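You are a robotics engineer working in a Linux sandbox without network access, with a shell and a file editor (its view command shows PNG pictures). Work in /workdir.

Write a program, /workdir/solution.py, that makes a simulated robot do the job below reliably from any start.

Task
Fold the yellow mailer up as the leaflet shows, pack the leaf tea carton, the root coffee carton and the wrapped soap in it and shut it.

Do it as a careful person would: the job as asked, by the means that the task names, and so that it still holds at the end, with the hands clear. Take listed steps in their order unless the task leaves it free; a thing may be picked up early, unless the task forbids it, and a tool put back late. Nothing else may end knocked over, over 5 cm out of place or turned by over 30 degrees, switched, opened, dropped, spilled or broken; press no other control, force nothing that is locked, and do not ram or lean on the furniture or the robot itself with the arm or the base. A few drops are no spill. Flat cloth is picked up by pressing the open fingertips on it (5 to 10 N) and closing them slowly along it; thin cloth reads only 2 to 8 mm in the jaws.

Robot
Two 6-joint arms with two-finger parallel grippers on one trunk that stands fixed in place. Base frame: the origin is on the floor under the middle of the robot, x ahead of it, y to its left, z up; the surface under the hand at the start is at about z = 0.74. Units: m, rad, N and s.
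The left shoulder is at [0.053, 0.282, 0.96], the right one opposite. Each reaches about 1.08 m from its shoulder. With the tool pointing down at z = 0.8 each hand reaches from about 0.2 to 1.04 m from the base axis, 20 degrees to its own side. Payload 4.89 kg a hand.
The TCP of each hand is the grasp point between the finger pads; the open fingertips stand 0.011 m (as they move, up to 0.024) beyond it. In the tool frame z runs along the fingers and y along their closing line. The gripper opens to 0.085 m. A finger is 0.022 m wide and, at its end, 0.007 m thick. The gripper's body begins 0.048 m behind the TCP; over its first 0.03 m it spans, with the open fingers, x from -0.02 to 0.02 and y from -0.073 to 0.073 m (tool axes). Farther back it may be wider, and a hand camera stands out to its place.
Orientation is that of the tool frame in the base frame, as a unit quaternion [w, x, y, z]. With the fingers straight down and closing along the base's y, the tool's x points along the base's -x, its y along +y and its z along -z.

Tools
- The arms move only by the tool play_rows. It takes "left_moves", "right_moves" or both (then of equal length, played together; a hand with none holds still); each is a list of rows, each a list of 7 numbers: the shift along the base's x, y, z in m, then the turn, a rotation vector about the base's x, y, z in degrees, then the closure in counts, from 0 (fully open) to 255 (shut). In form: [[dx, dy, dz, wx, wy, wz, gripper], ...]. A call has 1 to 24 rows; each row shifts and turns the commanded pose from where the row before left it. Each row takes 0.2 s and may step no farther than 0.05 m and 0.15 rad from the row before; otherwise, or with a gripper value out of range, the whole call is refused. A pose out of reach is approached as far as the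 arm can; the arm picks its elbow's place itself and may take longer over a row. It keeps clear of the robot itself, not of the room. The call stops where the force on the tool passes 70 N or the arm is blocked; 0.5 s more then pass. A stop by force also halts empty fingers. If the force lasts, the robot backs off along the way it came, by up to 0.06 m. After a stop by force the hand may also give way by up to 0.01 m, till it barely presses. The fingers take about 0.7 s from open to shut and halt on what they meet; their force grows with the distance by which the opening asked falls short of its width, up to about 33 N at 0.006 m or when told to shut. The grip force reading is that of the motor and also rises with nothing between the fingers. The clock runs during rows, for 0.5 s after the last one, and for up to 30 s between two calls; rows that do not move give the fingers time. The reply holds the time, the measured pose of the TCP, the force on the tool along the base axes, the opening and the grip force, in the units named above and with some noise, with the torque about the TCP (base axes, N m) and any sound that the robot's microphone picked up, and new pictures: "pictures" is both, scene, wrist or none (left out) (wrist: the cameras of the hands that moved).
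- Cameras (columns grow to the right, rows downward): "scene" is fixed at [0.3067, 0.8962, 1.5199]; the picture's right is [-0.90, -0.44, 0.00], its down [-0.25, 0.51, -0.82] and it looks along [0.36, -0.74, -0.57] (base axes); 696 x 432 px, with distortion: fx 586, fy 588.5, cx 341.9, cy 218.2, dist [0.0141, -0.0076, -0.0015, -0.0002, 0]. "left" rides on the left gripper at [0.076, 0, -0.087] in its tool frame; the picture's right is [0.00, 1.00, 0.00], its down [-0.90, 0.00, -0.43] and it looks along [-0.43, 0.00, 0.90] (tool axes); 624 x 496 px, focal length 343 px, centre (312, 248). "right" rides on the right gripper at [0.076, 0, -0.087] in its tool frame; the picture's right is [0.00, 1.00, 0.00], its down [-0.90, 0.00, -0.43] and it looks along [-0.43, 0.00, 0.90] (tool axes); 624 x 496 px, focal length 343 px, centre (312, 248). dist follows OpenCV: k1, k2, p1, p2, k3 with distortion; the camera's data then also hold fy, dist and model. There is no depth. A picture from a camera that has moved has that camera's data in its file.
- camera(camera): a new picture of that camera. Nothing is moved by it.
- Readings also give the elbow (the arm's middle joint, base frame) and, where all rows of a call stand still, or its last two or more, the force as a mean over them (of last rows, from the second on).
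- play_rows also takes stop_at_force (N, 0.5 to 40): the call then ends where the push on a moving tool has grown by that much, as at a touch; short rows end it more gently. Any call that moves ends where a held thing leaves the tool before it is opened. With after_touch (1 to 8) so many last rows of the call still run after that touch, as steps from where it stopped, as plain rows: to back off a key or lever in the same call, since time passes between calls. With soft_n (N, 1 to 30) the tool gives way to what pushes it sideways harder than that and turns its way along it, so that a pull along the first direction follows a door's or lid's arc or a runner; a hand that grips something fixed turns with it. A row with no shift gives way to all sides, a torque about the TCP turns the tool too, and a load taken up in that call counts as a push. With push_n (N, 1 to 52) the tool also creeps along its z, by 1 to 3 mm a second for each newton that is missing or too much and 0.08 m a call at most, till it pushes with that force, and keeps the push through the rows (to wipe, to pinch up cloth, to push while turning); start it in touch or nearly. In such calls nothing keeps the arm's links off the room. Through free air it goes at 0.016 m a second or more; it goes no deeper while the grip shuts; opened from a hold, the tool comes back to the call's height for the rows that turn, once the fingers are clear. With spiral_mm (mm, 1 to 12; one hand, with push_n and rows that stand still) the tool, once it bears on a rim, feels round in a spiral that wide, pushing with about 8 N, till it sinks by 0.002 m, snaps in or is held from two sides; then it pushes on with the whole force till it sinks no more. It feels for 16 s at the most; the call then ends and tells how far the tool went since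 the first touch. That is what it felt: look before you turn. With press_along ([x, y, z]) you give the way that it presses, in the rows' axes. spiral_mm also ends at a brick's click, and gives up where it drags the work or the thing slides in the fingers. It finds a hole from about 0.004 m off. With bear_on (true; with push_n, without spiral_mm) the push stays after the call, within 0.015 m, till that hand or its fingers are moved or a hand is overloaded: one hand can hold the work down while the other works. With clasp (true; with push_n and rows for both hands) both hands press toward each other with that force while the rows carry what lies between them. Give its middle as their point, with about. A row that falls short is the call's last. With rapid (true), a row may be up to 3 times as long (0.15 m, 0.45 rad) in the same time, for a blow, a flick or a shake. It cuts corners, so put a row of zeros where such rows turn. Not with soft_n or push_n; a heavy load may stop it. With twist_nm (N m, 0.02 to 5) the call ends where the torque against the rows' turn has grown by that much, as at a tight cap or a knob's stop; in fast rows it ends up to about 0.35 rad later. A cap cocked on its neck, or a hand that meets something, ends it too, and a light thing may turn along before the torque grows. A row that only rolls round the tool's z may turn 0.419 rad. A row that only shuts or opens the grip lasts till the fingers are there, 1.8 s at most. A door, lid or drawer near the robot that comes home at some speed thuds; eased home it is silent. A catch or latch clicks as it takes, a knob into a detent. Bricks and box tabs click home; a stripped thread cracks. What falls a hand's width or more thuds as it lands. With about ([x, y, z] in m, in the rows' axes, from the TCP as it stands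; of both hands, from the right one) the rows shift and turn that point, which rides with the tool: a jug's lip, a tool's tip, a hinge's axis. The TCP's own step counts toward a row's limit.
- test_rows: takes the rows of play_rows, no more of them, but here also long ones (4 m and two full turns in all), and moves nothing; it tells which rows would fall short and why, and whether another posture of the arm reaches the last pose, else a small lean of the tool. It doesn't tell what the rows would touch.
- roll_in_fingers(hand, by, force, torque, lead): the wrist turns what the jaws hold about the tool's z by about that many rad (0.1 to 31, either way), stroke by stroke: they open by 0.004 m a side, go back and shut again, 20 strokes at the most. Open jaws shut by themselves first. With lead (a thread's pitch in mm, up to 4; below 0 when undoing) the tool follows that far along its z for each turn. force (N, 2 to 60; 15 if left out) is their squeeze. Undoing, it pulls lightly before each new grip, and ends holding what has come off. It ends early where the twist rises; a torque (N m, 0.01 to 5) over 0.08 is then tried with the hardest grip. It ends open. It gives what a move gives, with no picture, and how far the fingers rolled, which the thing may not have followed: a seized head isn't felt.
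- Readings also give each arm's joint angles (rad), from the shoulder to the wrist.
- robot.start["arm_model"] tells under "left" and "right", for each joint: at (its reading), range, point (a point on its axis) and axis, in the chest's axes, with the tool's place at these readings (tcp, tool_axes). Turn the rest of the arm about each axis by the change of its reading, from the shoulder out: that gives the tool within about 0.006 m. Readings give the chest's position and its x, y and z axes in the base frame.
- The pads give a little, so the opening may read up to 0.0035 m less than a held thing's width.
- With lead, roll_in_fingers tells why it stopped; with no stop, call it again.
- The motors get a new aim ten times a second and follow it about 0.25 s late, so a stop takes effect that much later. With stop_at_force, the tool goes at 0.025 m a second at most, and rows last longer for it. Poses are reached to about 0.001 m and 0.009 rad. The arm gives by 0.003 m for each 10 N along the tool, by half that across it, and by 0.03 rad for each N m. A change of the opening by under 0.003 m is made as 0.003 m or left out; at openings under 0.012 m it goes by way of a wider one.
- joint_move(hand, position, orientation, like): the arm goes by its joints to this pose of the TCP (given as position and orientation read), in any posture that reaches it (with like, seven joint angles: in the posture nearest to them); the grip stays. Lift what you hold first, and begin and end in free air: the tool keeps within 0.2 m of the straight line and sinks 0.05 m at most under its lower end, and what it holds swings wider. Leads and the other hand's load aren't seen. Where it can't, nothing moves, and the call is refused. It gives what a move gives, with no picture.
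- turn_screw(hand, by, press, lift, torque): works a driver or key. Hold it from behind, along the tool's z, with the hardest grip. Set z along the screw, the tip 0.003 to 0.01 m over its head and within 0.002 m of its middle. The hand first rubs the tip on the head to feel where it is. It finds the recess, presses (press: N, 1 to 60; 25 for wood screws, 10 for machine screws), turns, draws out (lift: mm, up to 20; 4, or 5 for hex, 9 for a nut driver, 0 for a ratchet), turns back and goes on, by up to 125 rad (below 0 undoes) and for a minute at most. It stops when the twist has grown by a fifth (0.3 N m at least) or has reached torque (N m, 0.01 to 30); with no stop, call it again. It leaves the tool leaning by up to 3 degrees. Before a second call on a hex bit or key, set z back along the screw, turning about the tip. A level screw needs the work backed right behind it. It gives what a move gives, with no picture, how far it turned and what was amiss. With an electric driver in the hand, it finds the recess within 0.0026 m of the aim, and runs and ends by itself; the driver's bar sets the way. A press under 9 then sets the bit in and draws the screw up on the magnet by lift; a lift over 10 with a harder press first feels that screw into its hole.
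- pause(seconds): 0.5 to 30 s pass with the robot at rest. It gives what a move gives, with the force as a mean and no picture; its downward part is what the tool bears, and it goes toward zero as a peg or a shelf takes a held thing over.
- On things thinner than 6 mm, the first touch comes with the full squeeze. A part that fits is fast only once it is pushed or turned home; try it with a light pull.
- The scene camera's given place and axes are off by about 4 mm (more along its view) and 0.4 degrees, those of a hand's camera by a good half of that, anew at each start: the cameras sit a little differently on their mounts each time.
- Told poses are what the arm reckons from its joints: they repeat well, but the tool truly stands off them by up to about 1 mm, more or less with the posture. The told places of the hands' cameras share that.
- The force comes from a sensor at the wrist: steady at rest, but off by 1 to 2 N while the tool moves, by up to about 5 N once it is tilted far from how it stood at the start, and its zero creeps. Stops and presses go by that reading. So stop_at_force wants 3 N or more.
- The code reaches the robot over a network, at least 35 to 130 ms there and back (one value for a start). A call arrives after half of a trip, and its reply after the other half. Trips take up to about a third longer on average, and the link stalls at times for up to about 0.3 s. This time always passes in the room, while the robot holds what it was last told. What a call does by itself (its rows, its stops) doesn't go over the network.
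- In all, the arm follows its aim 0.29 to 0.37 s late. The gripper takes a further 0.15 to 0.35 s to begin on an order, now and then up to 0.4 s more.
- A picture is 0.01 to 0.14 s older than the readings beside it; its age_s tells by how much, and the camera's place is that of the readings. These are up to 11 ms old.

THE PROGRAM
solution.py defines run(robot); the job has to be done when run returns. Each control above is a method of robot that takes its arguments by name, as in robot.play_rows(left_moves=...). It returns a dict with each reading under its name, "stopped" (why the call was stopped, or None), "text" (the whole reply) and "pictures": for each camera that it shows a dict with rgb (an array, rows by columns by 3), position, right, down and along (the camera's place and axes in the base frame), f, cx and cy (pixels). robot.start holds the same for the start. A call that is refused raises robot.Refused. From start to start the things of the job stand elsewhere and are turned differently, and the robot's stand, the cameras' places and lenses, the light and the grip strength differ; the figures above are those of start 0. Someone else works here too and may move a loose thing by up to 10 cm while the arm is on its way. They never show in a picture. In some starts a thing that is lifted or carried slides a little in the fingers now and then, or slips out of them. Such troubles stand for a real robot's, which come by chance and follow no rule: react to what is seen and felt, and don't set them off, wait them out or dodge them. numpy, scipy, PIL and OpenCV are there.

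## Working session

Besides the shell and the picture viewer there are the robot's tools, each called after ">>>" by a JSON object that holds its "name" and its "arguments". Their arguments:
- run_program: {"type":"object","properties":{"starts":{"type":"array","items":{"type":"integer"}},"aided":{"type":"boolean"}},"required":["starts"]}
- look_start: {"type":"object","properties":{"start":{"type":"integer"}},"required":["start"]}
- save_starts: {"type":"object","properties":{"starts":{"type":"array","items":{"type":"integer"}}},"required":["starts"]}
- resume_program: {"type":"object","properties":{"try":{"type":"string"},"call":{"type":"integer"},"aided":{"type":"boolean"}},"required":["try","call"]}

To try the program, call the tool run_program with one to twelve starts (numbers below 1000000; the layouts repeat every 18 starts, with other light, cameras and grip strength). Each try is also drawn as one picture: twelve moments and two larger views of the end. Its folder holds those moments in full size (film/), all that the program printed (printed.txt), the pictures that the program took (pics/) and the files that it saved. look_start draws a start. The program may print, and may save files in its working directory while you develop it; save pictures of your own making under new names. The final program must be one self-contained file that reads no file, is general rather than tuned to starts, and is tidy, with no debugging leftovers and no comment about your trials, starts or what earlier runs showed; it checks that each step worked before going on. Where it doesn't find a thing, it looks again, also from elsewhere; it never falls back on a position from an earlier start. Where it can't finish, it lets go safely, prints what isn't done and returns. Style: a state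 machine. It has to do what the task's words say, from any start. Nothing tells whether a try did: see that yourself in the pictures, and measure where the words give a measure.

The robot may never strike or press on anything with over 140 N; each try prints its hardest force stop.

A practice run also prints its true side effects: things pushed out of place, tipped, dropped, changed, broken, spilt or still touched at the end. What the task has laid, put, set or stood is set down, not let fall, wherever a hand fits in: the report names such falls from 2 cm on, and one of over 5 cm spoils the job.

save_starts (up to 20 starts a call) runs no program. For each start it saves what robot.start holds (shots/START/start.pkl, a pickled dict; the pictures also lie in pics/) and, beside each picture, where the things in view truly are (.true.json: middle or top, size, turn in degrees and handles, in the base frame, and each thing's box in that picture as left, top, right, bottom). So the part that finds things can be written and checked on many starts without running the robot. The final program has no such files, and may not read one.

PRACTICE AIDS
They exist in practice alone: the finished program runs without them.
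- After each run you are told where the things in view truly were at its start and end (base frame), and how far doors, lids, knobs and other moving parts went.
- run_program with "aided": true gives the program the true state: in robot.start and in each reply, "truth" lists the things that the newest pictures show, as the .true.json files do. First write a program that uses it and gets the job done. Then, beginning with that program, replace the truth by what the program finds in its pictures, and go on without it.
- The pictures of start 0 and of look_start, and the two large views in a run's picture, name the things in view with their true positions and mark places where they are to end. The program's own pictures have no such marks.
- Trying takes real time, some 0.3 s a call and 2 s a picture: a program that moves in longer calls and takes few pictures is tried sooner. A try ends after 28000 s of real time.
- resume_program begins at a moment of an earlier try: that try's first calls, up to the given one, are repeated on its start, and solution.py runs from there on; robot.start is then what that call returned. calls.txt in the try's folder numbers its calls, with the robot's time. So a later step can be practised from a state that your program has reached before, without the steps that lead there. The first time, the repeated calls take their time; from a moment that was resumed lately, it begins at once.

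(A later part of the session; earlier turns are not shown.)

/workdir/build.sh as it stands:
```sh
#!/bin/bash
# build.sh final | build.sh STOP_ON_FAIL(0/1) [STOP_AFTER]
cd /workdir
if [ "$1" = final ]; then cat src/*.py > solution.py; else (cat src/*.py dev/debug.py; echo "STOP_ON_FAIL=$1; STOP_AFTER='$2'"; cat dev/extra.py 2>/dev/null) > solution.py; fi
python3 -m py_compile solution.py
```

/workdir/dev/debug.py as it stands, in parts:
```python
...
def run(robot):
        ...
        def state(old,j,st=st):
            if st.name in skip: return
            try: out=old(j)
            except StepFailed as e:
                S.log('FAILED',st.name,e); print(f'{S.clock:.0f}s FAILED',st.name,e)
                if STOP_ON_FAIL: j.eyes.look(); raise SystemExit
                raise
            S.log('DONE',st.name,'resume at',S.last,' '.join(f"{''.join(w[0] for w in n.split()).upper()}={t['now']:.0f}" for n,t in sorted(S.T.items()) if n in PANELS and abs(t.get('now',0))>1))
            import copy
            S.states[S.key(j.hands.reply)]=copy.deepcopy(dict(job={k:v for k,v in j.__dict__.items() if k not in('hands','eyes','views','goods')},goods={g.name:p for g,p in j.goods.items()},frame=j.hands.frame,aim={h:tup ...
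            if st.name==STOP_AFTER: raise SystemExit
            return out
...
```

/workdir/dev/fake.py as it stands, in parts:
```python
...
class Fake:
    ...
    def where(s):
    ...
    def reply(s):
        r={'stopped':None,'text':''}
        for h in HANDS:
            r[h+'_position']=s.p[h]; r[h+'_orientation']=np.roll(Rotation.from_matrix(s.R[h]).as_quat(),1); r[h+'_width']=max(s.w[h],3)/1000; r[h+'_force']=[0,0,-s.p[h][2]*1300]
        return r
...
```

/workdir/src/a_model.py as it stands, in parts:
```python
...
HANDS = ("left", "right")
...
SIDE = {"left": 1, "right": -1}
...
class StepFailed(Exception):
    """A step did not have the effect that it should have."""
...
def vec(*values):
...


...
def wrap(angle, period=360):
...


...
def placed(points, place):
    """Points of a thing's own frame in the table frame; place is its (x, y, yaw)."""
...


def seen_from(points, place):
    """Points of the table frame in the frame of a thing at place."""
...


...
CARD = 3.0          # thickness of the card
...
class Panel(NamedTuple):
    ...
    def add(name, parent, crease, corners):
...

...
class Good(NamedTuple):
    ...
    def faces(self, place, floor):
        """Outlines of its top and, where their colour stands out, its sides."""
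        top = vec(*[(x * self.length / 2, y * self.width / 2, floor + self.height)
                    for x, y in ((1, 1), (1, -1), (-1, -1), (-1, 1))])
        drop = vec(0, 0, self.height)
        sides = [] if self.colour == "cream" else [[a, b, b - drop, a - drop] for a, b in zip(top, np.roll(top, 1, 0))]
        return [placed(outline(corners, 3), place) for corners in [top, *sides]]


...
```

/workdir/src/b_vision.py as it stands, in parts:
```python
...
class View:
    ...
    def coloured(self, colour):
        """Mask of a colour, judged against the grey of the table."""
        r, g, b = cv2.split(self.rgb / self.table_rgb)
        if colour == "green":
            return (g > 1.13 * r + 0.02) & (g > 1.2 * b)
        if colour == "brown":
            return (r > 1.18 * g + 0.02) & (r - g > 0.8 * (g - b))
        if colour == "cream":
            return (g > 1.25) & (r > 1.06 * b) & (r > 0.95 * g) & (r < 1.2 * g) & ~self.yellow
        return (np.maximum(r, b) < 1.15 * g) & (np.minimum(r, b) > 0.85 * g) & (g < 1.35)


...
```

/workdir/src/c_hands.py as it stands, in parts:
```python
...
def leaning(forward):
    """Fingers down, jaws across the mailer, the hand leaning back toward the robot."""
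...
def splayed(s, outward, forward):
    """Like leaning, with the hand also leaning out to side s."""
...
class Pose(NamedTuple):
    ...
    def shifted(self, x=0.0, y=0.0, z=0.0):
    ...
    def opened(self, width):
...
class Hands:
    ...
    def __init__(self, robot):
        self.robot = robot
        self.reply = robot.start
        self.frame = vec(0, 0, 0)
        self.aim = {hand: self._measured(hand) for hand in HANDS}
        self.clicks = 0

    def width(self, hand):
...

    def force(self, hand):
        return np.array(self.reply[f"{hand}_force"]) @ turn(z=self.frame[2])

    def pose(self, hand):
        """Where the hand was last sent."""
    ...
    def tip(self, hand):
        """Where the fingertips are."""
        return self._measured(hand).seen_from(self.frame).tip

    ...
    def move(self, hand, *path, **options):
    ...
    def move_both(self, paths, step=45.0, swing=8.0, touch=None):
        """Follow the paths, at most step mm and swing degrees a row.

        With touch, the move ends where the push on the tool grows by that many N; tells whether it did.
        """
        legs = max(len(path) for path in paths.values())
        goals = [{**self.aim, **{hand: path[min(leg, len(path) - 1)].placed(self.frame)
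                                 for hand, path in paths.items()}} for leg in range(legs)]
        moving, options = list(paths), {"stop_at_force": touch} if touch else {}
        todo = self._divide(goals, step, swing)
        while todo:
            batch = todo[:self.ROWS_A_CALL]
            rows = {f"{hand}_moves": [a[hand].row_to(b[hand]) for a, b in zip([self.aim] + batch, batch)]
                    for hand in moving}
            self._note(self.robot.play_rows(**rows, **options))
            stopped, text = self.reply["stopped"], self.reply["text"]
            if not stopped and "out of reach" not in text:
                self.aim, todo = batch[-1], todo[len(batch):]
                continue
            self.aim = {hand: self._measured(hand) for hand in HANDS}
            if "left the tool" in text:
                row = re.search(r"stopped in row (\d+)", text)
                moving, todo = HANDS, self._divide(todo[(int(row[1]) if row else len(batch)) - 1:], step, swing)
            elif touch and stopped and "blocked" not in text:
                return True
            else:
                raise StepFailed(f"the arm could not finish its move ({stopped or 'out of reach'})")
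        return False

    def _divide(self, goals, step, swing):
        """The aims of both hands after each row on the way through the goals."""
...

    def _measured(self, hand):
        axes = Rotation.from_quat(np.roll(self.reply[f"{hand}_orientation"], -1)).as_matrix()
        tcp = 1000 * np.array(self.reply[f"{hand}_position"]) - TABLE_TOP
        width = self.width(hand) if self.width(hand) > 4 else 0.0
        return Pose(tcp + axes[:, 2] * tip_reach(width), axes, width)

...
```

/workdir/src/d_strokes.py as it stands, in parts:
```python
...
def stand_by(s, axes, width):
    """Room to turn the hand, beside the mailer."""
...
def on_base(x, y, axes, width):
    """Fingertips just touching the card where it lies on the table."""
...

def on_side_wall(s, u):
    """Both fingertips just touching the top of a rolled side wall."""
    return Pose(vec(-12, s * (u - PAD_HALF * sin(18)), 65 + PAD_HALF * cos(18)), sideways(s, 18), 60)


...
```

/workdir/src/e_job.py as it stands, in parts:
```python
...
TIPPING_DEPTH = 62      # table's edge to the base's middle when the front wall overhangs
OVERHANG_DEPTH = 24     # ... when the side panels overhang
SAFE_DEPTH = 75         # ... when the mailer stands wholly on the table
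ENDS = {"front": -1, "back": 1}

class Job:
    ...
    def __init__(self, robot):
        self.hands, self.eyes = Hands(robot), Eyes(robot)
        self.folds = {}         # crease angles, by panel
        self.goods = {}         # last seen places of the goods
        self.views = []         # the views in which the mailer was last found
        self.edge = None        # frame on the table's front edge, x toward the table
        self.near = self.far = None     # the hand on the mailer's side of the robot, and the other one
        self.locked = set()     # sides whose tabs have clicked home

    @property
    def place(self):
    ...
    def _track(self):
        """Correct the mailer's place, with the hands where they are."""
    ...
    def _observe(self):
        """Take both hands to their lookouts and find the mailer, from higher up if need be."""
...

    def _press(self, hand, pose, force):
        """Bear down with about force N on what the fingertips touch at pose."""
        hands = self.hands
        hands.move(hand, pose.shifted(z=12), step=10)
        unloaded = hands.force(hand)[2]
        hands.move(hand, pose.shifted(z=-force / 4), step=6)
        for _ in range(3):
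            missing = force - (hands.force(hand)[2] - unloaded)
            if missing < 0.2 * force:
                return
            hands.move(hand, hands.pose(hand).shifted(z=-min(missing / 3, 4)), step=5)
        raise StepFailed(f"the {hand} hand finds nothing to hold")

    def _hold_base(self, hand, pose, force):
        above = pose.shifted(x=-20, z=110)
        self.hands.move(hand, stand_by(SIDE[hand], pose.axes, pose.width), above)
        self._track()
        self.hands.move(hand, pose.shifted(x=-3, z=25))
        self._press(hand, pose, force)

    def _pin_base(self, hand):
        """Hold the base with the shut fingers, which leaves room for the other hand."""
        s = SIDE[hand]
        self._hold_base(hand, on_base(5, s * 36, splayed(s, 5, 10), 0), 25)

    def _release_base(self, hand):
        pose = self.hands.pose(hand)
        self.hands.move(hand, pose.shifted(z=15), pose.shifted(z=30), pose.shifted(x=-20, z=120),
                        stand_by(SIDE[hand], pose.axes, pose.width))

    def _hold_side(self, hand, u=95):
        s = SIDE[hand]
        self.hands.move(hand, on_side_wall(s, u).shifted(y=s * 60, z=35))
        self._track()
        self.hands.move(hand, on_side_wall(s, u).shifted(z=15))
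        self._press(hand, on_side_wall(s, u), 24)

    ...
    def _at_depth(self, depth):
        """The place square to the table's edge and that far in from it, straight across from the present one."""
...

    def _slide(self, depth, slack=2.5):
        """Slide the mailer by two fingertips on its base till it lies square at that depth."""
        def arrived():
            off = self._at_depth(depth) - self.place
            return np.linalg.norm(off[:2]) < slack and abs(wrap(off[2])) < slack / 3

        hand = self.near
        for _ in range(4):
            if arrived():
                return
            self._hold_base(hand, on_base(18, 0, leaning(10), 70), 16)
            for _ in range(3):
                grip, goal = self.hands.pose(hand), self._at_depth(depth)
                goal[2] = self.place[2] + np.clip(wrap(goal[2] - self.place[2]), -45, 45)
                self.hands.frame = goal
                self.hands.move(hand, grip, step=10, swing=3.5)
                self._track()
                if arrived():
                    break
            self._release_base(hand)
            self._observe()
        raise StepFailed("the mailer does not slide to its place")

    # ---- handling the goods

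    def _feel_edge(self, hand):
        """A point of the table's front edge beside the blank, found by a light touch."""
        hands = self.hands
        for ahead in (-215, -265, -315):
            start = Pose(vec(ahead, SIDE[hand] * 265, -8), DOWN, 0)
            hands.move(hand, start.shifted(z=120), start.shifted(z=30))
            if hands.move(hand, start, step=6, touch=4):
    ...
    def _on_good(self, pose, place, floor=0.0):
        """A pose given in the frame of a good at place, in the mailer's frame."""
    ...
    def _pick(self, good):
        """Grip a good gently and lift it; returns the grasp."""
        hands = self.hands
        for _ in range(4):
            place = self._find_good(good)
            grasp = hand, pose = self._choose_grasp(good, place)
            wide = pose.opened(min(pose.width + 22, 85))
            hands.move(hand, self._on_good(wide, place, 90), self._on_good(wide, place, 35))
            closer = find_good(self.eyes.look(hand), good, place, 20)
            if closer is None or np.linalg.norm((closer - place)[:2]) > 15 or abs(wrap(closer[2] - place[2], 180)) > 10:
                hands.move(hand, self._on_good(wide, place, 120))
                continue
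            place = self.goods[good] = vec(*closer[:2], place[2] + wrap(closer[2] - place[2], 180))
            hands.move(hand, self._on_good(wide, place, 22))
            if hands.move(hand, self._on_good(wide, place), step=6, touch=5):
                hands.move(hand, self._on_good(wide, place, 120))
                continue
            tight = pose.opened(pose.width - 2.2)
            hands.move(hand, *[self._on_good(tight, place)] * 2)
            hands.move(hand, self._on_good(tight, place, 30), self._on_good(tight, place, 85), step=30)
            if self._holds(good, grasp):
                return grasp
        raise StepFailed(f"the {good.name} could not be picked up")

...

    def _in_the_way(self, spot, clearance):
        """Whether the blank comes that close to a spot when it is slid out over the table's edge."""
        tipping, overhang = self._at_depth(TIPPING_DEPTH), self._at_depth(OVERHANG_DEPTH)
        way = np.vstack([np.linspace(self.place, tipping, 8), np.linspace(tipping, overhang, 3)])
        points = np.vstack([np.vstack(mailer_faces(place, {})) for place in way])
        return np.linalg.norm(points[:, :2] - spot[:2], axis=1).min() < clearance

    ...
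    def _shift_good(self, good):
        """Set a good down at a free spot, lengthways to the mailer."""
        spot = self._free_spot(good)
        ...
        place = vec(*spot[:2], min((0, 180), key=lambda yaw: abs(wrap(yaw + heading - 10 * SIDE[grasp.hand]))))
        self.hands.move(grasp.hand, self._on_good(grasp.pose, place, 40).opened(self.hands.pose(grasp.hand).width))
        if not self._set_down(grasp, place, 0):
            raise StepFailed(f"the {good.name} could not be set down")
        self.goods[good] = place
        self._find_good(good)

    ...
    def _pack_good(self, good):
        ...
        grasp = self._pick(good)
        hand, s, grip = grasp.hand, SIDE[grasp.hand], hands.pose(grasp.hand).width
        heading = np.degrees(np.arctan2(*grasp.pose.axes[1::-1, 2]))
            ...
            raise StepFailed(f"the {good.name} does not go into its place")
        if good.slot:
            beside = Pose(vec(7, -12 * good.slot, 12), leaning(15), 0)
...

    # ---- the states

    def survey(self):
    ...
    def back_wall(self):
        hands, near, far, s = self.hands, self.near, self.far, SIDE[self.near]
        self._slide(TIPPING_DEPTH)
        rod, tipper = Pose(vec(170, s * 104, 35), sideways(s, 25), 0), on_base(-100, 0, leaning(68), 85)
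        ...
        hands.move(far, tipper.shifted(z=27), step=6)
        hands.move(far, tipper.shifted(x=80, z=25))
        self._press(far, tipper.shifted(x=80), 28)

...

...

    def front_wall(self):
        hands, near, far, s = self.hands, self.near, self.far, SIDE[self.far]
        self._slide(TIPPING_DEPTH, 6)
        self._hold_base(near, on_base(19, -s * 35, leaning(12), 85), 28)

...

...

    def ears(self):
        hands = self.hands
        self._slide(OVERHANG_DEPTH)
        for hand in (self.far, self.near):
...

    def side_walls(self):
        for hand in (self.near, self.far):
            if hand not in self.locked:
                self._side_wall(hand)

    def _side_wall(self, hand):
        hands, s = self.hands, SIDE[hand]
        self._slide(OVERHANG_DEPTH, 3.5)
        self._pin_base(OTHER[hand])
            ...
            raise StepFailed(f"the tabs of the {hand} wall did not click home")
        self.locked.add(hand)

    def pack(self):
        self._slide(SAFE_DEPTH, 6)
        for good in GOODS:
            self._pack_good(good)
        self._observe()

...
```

View /workdir/tmp/a.png

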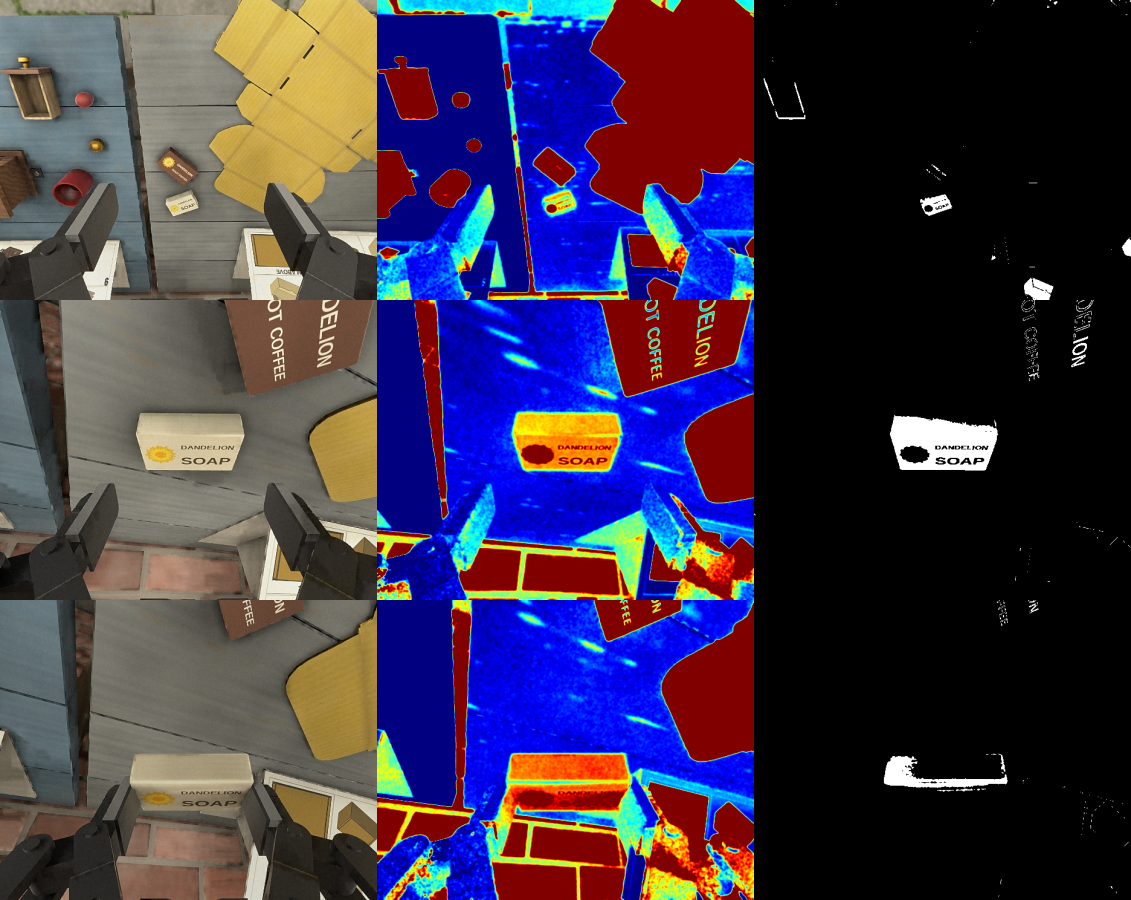

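```bash
cd /workdir && python3 - <<'E'
import re
def sub(f,a,b,n=1):
    s=open(f).read(); assert s.count(a)>=1,(f,a); assert n!=1 or s.count(a)==1,(f,a,s.count(a)); open(f,'w').write(s.replace(a,b))
def between(f,a,b,new):
    s=open(f).read(); i=s.index(a); j=s.index(b,i) if b else len(s); open(f,'w').write(s[:i]+new+s[j:])
open('dev/ed.py','w').write('''def sub(f,a,b,n=1):
    f=F(f); s=open(f).read(); assert s.count(a)>=1,(f,a); assert n!=1 or s.count(a)==1,(f,a,s.count(a)); open(f,'w').write(s.replace(a,b))
def between(f,a,b,new):
    f=F(f); s=open(f).read(); i=s.index(a); j=s.index(b,i+1) if b else len(s); open(f,'w').write(s[:i]+new+s[j:])
def F(f):
    import glob
    return glob.glob(f'/workdir/src/{f}_*.py')[0] if len(f)==1 else f
''')
exec(open('dev/ed.py').read())
sub('b','''            return (g > 1.25) & (r > 1.06 * b) & (r > 0.95 * g) & (r < 1.2 * g) & ~self.yellow''',
'''            return (r > np.where(g > 1.25, 1.06, 1.11) * b) & (r > 0.95 * g) & (r < 1.16 * g) & ~self.yellow''')
sub('a','''"""Outlines of its top and, where their colour stands out, its sides."""''','''"""Outlines of its top and its sides."""''')
sub('a','''sides = [] if self.colour == "cream" else [[a''','''sides = [[a''')
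# hands
sub('c','''        self.aim = {hand: self._measured(hand) for hand in HANDS}
        self.clicks = 0
''','''        self.aim = {hand: self._measured(hand, self.width(hand)) for hand in HANDS}
        self.clicks = 0
        self.carrying = False
''')
sub('c','''    def force(self, hand):''','''    def grip(self, hand):
        return self.reply[f"{hand}_gripper_force"]

    def force(self, hand):''')
sub('c','self._measured(hand).seen_from','self._measured(hand, self.width(hand)).seen_from')
between('c','''            self.aim = {hand: self._measured(hand) for hand in HANDS}
            if "left''','''            elif touch''','''            row = re.search(r"stopped in row (\\d+)", text)
            todo = todo[(int(row[1]) if row else len(batch)) - 1:]
            self.aim = {hand: self._measured(hand, todo[0][hand].width) for hand in HANDS}
            if "left the tool" in text and not self.carrying:
                moving, todo = HANDS, self._divide(todo, step, swing)
''')
sub('c','def _measured(self, hand):','def _measured(self, hand, width):')
sub('c','''        width = self.width(hand) if self.width(hand) > 4 else 0.0
''','')

between('e','    def _press(','    def _hold_base','''    def _press(self, poses, force):
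        """Bear down with about force N a hand on what the fingertips touch at these poses."""
        hands = self.hands
        hands.move_both({hand: [pose.shifted(z=25)] for hand, pose in poses.items()})
        hands.move_both({hand: [pose.shifted(z=12)] for hand, pose in poses.items()}, step=10)
        unloaded = {hand: hands.force(hand)[2] for hand in poses}
        hands.move_both({hand: [pose.shifted(z=-force / 4)] for hand, pose in poses.items()}, step=6)
        for _ in range(4):
            missing = {hand: force - (hands.force(hand)[2] - unloaded[hand]) for hand in poses}
            if max(missing.values()) < 0.2 * force:
                return
            hands.move_both({hand: [hands.pose(hand).shifted(z=-np.clip(missing[hand] / 3, 0, 4))] for hand in poses})
        raise StepFailed("the fingers find nothing to bear on")

''')
sub('e','''        self.hands.move(hand, pose.shifted(x=-3, z=25))
        self._press(hand, pose, force)''','''        self._press({hand: pose}, force)''')
sub('e','''        s = SIDE[hand]
        self._hold_base(hand, on_base(5, s * 36, splayed(s, 5, 10), 0), 25)''','''        self._hold_base(hand, pinning(SIDE[hand]), 25)''')
sub('d','''def on_side_wall(''','''def pinning(s):
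    """Shut fingers on the base, off its middle, clear of the walls."""
    return on_base(5, s * 36, splayed(s, 5, 10), 0)


def on_side_wall(''')
sub('e','''        self.hands.move(hand, on_side_wall(s, u).shifted(z=15))
        self._press(hand, on_side_wall(s, u), 24)''','''        self._press({hand: on_side_wall(s, u)}, 24)''')
sub('e','self._press(far, tipper.shifted(x=80), 28)','self._press({far: tipper.shifted(x=80)}, 28)')
sub('e','''        hands.move(far, tipper.shifted(x=80, z=25))
''','')
between('e','    def _slide(','    # ---- handling the goods','''    def _slide(self, depth, slack, skew):
        """Slide the mailer under the fingertips to that depth, within slack mm, and square within skew degrees."""
        def arrived():
            off = self._at_depth(depth) - self.place
            return np.linalg.norm(off[:2]) < slack and abs(wrap(off[2])) < skew

        hands = self.hands
        grips = {hand: on_base(5, s * 185, leaning(15), 0) for hand, s in SIDE.items()
                 if self.folds.get(f"{hand} outer wall", 0) < 15}
        if len(grips) < 2:
            hand = self.far if self.near in grips else self.near
            grips[hand] = pinning(SIDE[hand])
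        for _ in range(3):
            if arrived():
                return
            hands.move_both({hand: [stand_by(SIDE[hand], grip.axes, 0), grip.shifted(x=-20, z=110)]
                             for hand, grip in grips.items()})
            self._track()
            self._press(grips, 11)
            for _ in range(4):
                goal = self._at_depth(depth)
                goal[2] = self.place[2] + np.clip(wrap(goal[2] - self.place[2]), -40, 40)
                way = np.linspace(self.place, goal, 2 + int(abs(goal[2] - self.place[2]) / 3))[1:]
                hands.move_both({hand: [hands.pose(hand).placed(place).seen_from(self.place) for place in way]
                                 for hand in grips}, step=10)
                hands.frame = goal
                self._track()
                if arrived() or abs(wrap(self.place[2] - self.edge[2])) > 10:
                    break
            self._release_base(*grips)
            self._observe()
        if not arrived():
            raise StepFailed("the mailer does not slide to its place")

''')
between('e','    def _release_base(','    def _hold_side','''    def _release_base(self, *holders):
        poses = {hand: self.hands.pose(hand) for hand in holders}
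        self.hands.move_both({hand: [pose.shifted(z=15), pose.shifted(z=30), pose.shifted(x=-20, z=120),
                                     stand_by(SIDE[hand], pose.axes, pose.width)] for hand, pose in poses.items()})

''')
sub('e','self._slide(TIPPING_DEPTH)','self._slide(TIPPING_DEPTH, 2.5, 1.2)')
sub('e','self._slide(TIPPING_DEPTH, 6)','self._slide(TIPPING_DEPTH, 6, 3)')
sub('e','self._slide(OVERHANG_DEPTH)','self._slide(OVERHANG_DEPTH, 2, 0.7)')
sub('e','self._slide(OVERHANG_DEPTH, 3.5)','self._slide(OVERHANG_DEPTH, 3.5, 1.2)')
sub('e','self._slide(SAFE_DEPTH, 6)','self._slide(SAFE_DEPTH, 6, 15)')
E
grep -n "_holds\|def _pick" src/e_job.py
```

```text
226:    def _pick(self, good):
246:            if self._holds(good, grasp):
250:    def _holds(self, good, grasp):
320:        if not self._holds(good, grasp):
```

```bash
cd /workdir && python3 - <<'E'
exec(open('dev/ed.py').read())
between('e','''            tight = pose.opened(pose.width - 2.2)''','    def _in_the_way','''            tight = pose.opened(pose.width - 2.7)
            hands.move(hand, *[self._on_good(tight, place)] * 2)
            if self._holds(grasp):
                self.load, hands.carrying = (good, grasp), True
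                self._carry(self._on_good(pose, place, CARRY_HEIGHT))
                return grasp
            hands.move(hand, *[self._on_good(wide, place)] * 3, self._on_good(wide, place, 120))
        raise StepFailed(f"the {good.name} could not be picked up")

    def _holds(self, grasp):
        return self.hands.grip(grasp.hand) > 1.2 and abs(self.hands.width(grasp.hand) - grasp.pose.width) < 4

    def _carry(self, *path):
        """Move the held good along a path and feel whether it is still there."""
        good, grasp = self.load
        width = self.hands.pose(grasp.hand).width
        self.hands.move(grasp.hand, *[pose.opened(width) for pose in path], step=25)
        if not self._holds(grasp):
            raise StepFailed(f"the {good.name} slipped out of the fingers")

    def _set_down(self, place, floor):
        """Lower the held good onto place till it rests there, and let go."""
        good, grasp = self.load
        hand, hands = grasp.hand, self.hands
        there = self._on_good(grasp.pose, place, floor).opened(hands.pose(hand).width)
        if hands.move(hand, there, step=8, touch=5) and hands.tip(hand)[2] > there.tip[2] + 12:
            self._carry(there.shifted(z=85))
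            raise StepFailed(f"something is in the way of the {good.name}")
        self.load, hands.carrying, self.goods[good] = None, False, place
        there = hands.pose(hand).opened(grasp.pose.width + 5)
        hands.move(hand, there, there, there, there.shifted(z=25), there.shifted(x=-10, z=90))

''')
sub('e','''        self.hands.move(grasp.hand, self._on_good(grasp.pose, place, 40).opened(self.hands.pose(grasp.hand).width))
        if not self._set_down(grasp, place, 0):
            raise StepFailed(f"the {good.name} could not be set down")
        self.goods[good] = place
''','''        self._carry(self._on_good(grasp.pose, place, CARRY_HEIGHT))
        self._set_down(place, 0)
''')
between('e','''        hand, s, grip = grasp.hand, SIDE''','''        if good.slot:''','''        hand, s = grasp.hand, SIDE[grasp.hand]
        heading = np.degrees(np.arctan2(*grasp.pose.axes[1::-1, 2]))
        lifted = hands.pose(hand)
        beside = Pose(vec(-5, s * 240, lifted.tip[2]), leaning(20), 0)
        self._carry(lifted.shifted(y=s * max(0, 240 - s * lifted.tip[1])), beside)
        self._track()
        slot = vec(*placed(vec(5, 30 * good.slot, 0), self.place)[:2], self.place[2] - heading)
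        over = self._on_good(grasp.pose, slot, 82)
        self._carry(beside.shifted(y=-s * 50, z=50), over.shifted(x=-8), over.shifted(z=-8))
        self._set_down(slot, CARD)
''')
sub('e','''ENDS = {"front"''','''CARRY_HEIGHT = 32       # clears the other goods
ENDS = {"front"''')
sub('e','''        self.locked = set()     # sides whose tabs have clicked home
''','''        self.load = None        # the good in a hand, and the grasp on it
        self.finished = set()   # the parts of steps that need not be done again
''')
sub('e','''            if hand not in self.locked:
                self._side_wall(hand)
''','''            self._once(self._side_wall, hand)
''')
sub('e','''        self.locked.add(hand)
''','')
sub('e','''    # ---- the states
''','''    def _once(self, step, part):
        if (step.__name__, part) not in self.finished:
            step(part)
            self.finished.add((step.__name__, part))

    # ---- the states
''')
sub('e','            self._pack_good(good)\n','            self._once(self._pack_good, good)\n')
sub('dev/fake.py',"r[h+'_force']=","r[h+'_gripper_force']=5; r[h+'_force']=")
sub('dev/debug.py',"if k not in('hands','eyes','views','goods')}","if k not in('hands','eyes','views','goods','finished')}")
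E
python3 dev/fake.py 0 1 2 3 4 5 6 7 8 9 10 11 12 13 14 15 16 17 2>&1 | cut -c1-200; ./build.sh 1
```

```text
0 598 [0.722, -0.475, 0.754] [673.  -7.   0.] 507 [('leaf', [751.0, 276.0, 69.0], [678.0, 23.0, 0.0]), ('root', [770.0, -295.0, -79.0], [678.0, -37.0, -180.0]), ('wrap', [885.0, -233.0, 38.0], [678.0,
1 648 [0.772, -0.475, 0.754] [723.  15.   0.] 502 [('leaf', [734.0, 343.0, -10.0], [728.0, 45.0, 0.0]), ('root', [711.0, -279.0, 135.0], [728.0, -15.0, 180.0]), ('wrap', [805.0, -323.0, 159.0], [728.0
2 598 [0] [673. 112.   0.] 527 [('leaf', [767.0, 505.0, 77.0], [678.0, 142.0, 180.0]), ('root', [908.0, -170.0, 47.0], [678.0, 82.0, 0.0]), ('wrap', [1003.0, -162.0, 113.0], [678.0, 112.0, 0.0])]
     ('left limit2', 'side_walls:1082/_once:978/_side_wall:1089') 0.221
3 598 [0.722, -0.525, 0.754] [673. -34.   0.] 503 [('leaf', [780.0, 272.0, -63.0], [678.0, -4.0, 0.0]), ('root', [719.0, -350.0, 158.0], [678.0, -64.0, 180.0]), ('wrap', [848.0, -388.0, -139.0], [678.
4 598 [0.722, -0.325, 0.754] [673. 123.   0.] 502 [('leaf', [867.0, 416.0, -123.0], [678.0, 153.0, -180.0]), ('root', [709.0, -184.0, 143.0], [678.0, 93.0, 180.0]), ('wrap', [832.0, -109.0, -17.0], [6
     ('left limit2', 'side_walls:1082/_once:978/_side_wall:1089') 0.209
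5 598 [0.722, -0.425, 0.754] [673.   3.   0.] 510 [('leaf', [758.0, 307.0, -98.0], [678.0, 33.0, 0.0]), ('root', [929.0, -232.0, 178.0], [678.0, -27.0, 180.0]), ('wrap', [811.0, -297.0, 84.0], [678.0,
6 648 [0.772, -0.325, 0.754] [723. 220.   0.] 506 [('leaf', [798.0, 549.0, -77.0], [728.0, 250.0, 0.0]), ('root', [914.0, -135.0, -103.0], [728.0, 190.0, -180.0]), ('wrap', [787.0, -72.0, 2.0], [728.0
7 598 [0.722, -0.525, 0.754] [673. -31.   0.] 521 [('leaf', [649.0, 200.0, -147.0], [678.0, -1.0, 180.0]), ('root', [659.0, -320.0, -73.0], [678.0, -61.0, 0.0]), ('wrap', [975.0, -256.0, -53.0], [678.
8 598 [0] [673.  49.   0.] 502 [('leaf', [681.0, 331.0, 164.0], [678.0, 79.0, 180.0]), ('root', [694.0, -244.0, 153.0], [678.0, 19.0, 180.0]), ('wrap', [922.0, -177.0, 75.0], [678.0, 49.0, 0.0])]
9 598 [0.722, -0.325, 0.754] [673. 125.   0.] 505 [('leaf', [900.0, 383.0, 174.0], [678.0, 155.0, 180.0]), ('root', [682.0, -168.0, 1.0], [678.0, 95.0, 0.0]), ('wrap', [947.0, -106.0, 152.0], [678.0, 
     ('left limit2', 'side_walls:1082/_once:978/_side_wall:1089') 0.208
10 648 [0.772, -0.325, 0.754] [723. 152.   0.] 504 [('leaf', [992.0, 375.0, 24.0], [728.0, 182.0, 0.0]), ('root', [789.0, -168.0, -173.0], [728.0, 122.0, -180.0]), ('wrap', [947.0, -50.0, -126.0], [72
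11 598 [0] [673. 107.   0.] 525 [('leaf', [735.0, 371.0, 110.0], [678.0, 137.0, 180.0]), ('root', [964.0, -152.0, -48.0], [678.0, 77.0, 0.0]), ('wrap', [759.0, -144.0, -89.0], [678.0, 107.0, -180.0])]
     ('left limit2', 'side_walls:1082/_once:978/_side_wall:1089') 0.226
12 598 [0.722, -0.525, 0.754] [673. -83.   0.] 504 [('leaf', [788.0, 200.0, -14.0], [678.0, -53.0, 0.0]), ('root', [694.0, -370.0, 76.0], [678.0, -113.0, 0.0]), ('wrap', [904.0, -327.0, -179.0], [678.
13 598 [0.722, -0.375, 0.754] [673.  81.   0.] 519 [('leaf', [669.0, 309.0, 71.0], [678.0, 111.0, 0.0]), ('root', [664.0, -228.0, -154.0], [678.0, 51.0, -180.0]), ('wrap', [887.0, -157.0, 119.0], [678
14 648 [0.772, -0.425, 0.754] [723.  13.   0.] 509 [('leaf', [710.0, 298.0, 81.0], [728.0, 43.0, 180.0]), ('root', [721.0, -274.0, -60.0], [728.0, -17.0, 0.0]), ('wrap', [881.0, -254.0, -94.0], [728.0
15 598 [0.722, -0.425, 0.754] [673.  74.   0.] 506 [('leaf', [772.0, 347.0, -105.0], [678.0, 104.0, 0.0]), ('root', [721.0, -262.0, -152.0], [678.0, 44.0, -180.0]), ('wrap', [829.0, -247.0, 138.0], [6
16 598 [0.722, -0.525, 0.754] [673. -38.   0.] 506 [('leaf', [732.0, 340.0, -123.0], [678.0, -8.0, -180.0]), ('root', [674.0, -370.0, 125.0], [678.0, -68.0, 180.0]), ('wrap', [795.0, -288.0, -99.0], [
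17 648 [0.772, -0.475, 0.754] [723.  -3.   0.] 501 [('leaf', [750.0, 333.0, 145.0], [728.0, 27.0, 180.0]), ('root', [865.0, -213.0, -11.0], [728.0, -33.0, 0.0]), ('wrap', [835.0, -320.0, -129.0], [728
```

>>> {"name": "run_program", "arguments": {"starts": [18,20], "aided": true}}

```text
start 18: the program ran to its end; ended at 664 s after 395 calls; force stops 0; side effects: none; picture: runs/034_start18/film.png
truly, at the start (base frame, m): yellow mailer middle [0.706, -0.006, 0.741], turned -101.0 degrees; leaf tea carton middle [0.751, 0.276, 0.75], turned 70.0 degrees; yellow mailer inside top [0.71, -0.007, 0.743], turned -101.0 degrees; root coffee carton middle [0.77, -0.294, 0.75], turned -79.0 degrees; wrapped soap middle [0.885, -0.233, 0.749], turned 38.0 degrees; yellow mailer left inner wall middle [0.745, 0.186, 0.741], turned to 0.0 degrees (shut 90.0, open 0.0); yellow mailer left wall top middle [0.738, 0.153, 0.741], turned to 0.0 degrees (shut 90.0, open 0.0); yellow mailer left front ear middle [0.648, 0.127, 0.741], turned to -0.0 degrees (shut 90.0, open 0.0); yellow mailer left outer wall middle [0.732, 0.12, 0.741], turned to -0.0 degrees (shut 90.0, open 0.0); yellow mailer left back ear middle [0.811, 0.094, 0.741], turned to 0.0 degrees (shut 90.0, open 0.0); yellow mailer front wall middle [0.624, 0.01, 0.741], turned to -0.0 degrees (shut 90.0, open 0.0); yellow mailer right inner wall middle [0.667, -0.198, 0.741], turned to 0.0 degrees (shut 90.0, open 0.0); yellow mailer left lid wing middle [0.892, 0.068, 0.741], turned to 0.0 degrees (shut 90.0, open 0.0); yellow mailer right wall top middle [0.674, -0.166, 0.741], turned to 0.0 degrees (shut 90.0, open 0.0); yellow mailer right front ear middle [0.601, -0.106, 0.741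], turned to -0.0 degrees (shut 90.0, open 0.0); yellow mailer back wall middle [0.789, -0.023, 0.741], turned to -0.0 degrees (shut 90.0, open 0.0)
truly, at the end (base frame, m): yellow mailer middle [0.672, 0.001, 0.742], turned -90.0 degrees; yellow mailer left wall top middle [0.671, 0.096, 0.802], turned to 94.9 degrees (shut 90.0, open 0.0); yellow mailer right wall top middle [0.672, -0.094, 0.803], turned to 83.2 degrees (shut 90.0, open 0.0); yellow mailer left outer wall middle [0.671, 0.099, 0.772], turned to 89.6 degrees (shut 90.0, open 0.0); yellow mailer right outer wall middle [0.672, -0.098, 0.772], turned to 89.6 degrees (shut 90.0, open 0.0); yellow mailer left inner wall middle [0.671, 0.093, 0.772], turned to 85.4 degrees (shut 90.0, open 0.0); yellow mailer left lid wing middle [0.672, 0.086, 0.778], turned to 93.4 degrees (shut 90.0, open 0.0); yellow mailer right inner wall middle [0.672, -0.091, 0.773], turned to 96.0 degrees (shut 90.0, open 0.0); yellow mailer right lid wing middle [0.673, -0.086, 0.778], turned to 90.9 degrees (shut 90.0, open 0.0); yellow mailer lid middle [0.672, 0.001, 0.8], turned to 91.3 degrees (shut 90.0, open 0.0); yellow mailer back wall middle [0.725, 0.001, 0.772], turned to 91.2 degrees (shut 90.0, open 0.0); yellow mailer tuck flap middle [0.62, 0.0, 0.771], turned to 88.3 degrees (shut 90.0, open 0.0); yellow mailer front wall middle [0.617, 0.0, 0.772], turned to 89.2 degrees (shut 90.0, open 0.0); crank knob middle [0.722, -0.475, 0.754], turned -90.0 degrees; knurled nut middle [0.812, -0.475, 0.748], turned -90.0 degrees; mill drawer middle [0.703, -0.555, 0.758], turned -90.0 degrees
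truly, parts that move: yellow mailer left inner wall turns from 90 (shut) to 0 (open) degrees: 0 at the start, 0 to 104.4 on the way, 85.4 at the end; yellow mailer left wall top turns from 90 (shut) to 0 (open) degrees: 0 at the start, -0.1 to 99 on the way, 94.9 at the end; yellow mailer left front ear turns from 90 (shut) to 0 (open) degrees: -0 at the start, -34.7 to 168.3 on the way, 89.5 at the end; yellow mailer left outer wall turns from 90 (shut) to 0 (open) degrees: -0 at the start, -0 to 90.3 on the way, 89.6 at the end; yellow mailer left back ear turns from 90 (shut) to 0 (open) degrees: 0 at the start, -20.6 to 143.7 on the way, 89.5 at the end; yellow mailer front wall turns from 90 (shut) to 0 (open) degrees: -0 at the start, -3.1 to 148.7 on the way, 89.2 at the end; yellow mailer right inner wall turns from 90 (shut) to 0 (open) degrees: 0 at the start, 0 to 108.3 on the way, 96 at the end; yellow mailer left lid wing turns from 90 (shut) to 0 (open) degrees: 0 at the start, 0 to 160.3 on the way, 93.4 at the end

start 20: the program ran to its end; ended at 533 s after 307 calls; force stops 0; side effects: none; picture: runs/034_start20/film.png
truly, at the start (base frame, m): yellow mailer middle [0.771, 0.112, 0.741], turned -121.0 degrees; leaf tea carton middle [0.767, 0.505, 0.75], turned 77.0 degrees; yellow mailer inside top [0.774, 0.11, 0.743], turned -121.0 degrees; root coffee carton middle [0.908, -0.17, 0.75], turned 47.0 degrees; wrapped soap middle [1.003, -0.162, 0.749], turned 113.0 degrees; yellow mailer left front ear middle [0.761, 0.256, 0.741], turned to -0.0 degrees (shut 90.0, open 0.0); yellow mailer front wall middle [0.699, 0.155, 0.741], turned to 0.0 degrees (shut 90.0, open 0.0); yellow mailer left wall top middle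 [0.855, 0.252, 0.741], turned to 0.0 degrees (shut 90.0, open 0.0); yellow mailer left outer wall middle [0.837, 0.222, 0.741], turned to -0.0 degrees (shut 90.0, open 0.0); yellow mailer left inner wall middle [0.872, 0.28, 0.741], turned to 0.0 degrees (shut 90.0, open 0.0); yellow mailer right inner wall middle [0.67, -0.056, 0.741], turned to 0.0 degrees (shut 90.0, open 0.0); crank knob middle [0.772, -0.325, 0.754], turned -90.0 degrees; yellow mailer right wall top middle [0.687, -0.028, 0.741], turned to 0.0 degrees (shut 90.0, open 0.0); yellow mailer right outer wall middle [0.704, 0.001, 0.741], turned to -0.0 degrees (shut 90.0, open 0.0); yellow mailer right back ear middle [0.781, -0.033, 0.741], turned to 0.0 degrees (shut 90.0, open 0.0); mill drawer middle [0.753, -0.405, 0.758], turned -90.0 degrees
truly, at the end (base frame, m): yellow mailer middle [0.719, 0.112, 0.741], turned -90.0 degrees; leaf tea carton middle [0.723, 0.17, 0.753], turned 178.0 degrees; yellow mailer inside top [0.723, 0.112, 0.743], turned -90.0 degrees; root coffee carton middle [0.722, 0.056, 0.753], turned -1.0 degrees; wrapped soap middle [0.809, -0.156, 0.749], turned 0.0 degrees; crank knob middle [0.772, -0.325, 0.754], turned -90.0 degrees; mill drawer middle [0.753, -0.405, 0.758], turned -90.0 degrees; yellow mailer right lid wing middle [0.773, 0.002, 0.855], turned to 1.2 degrees (shut 90.0, open 0.0); knurled nut middle [0.862, -0.325, 0.748], turned -90.0 degrees; yellow mailer left lid wing middle [0.77, 0.22, 0.855], turned to 10.7 degrees (shut 90.0, open 0.0); yellow mailer right wall top middle [0.719, 0.016, 0.803], turned to 83.1 degrees (shut 90.0, open 0.0); yellow mailer left wall top middle [0.72, 0.207, 0.803], turned to 83.9 degrees (shut 90.0, open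 0.0); yellow mailer right outer wall middle [0.718, 0.013, 0.772], turned to 89.6 degrees (shut 90.0, open 0.0); yellow mailer left outer wall middle [0.72, 0.21, 0.772], turned to 89.6 degrees (shut 90.0, open 0.0); yellow mailer right inner wall middle [0.719, 0.02, 0.773], turned to 96.2 degrees (shut 90.0, open 0.0); mill hopper middle [0.947, -0.38, 0.765], turned -90.0 degrees
truly, parts that move: yellow mailer left front ear turns from 90 (shut) to 0 (open) degrees: -0 at the start, -37.5 to 157.1 on the way, 89.5 at the end; yellow mailer front wall turns from 90 (shut) to 0 (open) degrees: 0 at the start, -2.9 to 149.4 on the way, 89.4 at the end; yellow mailer left wall top turns from 90 (shut) to 0 (open) degrees: 0 at the start, -0.1 to 96.9 on the way, 83.9 at the end; yellow mailer left outer wall turns from 90 (shut) to 0 (open) degrees: -0 at the start, -0 to 90.3 on the way, 89.6 at the end; yellow mailer left inner wall turns from 90 (shut) to 0 (open) degrees: 0 at the start, 0 to 107.2 on the way, 95.4 at the end; yellow mailer right inner wall turns from 90 (shut) to 0 (open) degrees: 0 at the start, 0 to 106.3 on the way, 96.2 at the end; yellow mailer right wall top turns from 90 (shut) to 0 (open) degrees: 0 at the start, -0.1 to 99.1 on the way, 83.1 at the end; yellow mailer right outer wall turns from 90 (shut) to 0 (open) degrees: -0 at the start, -0 to 90.4 on the way, 89.6 at the end
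532s FAILED PACK the wrapped soap is not to be found
```

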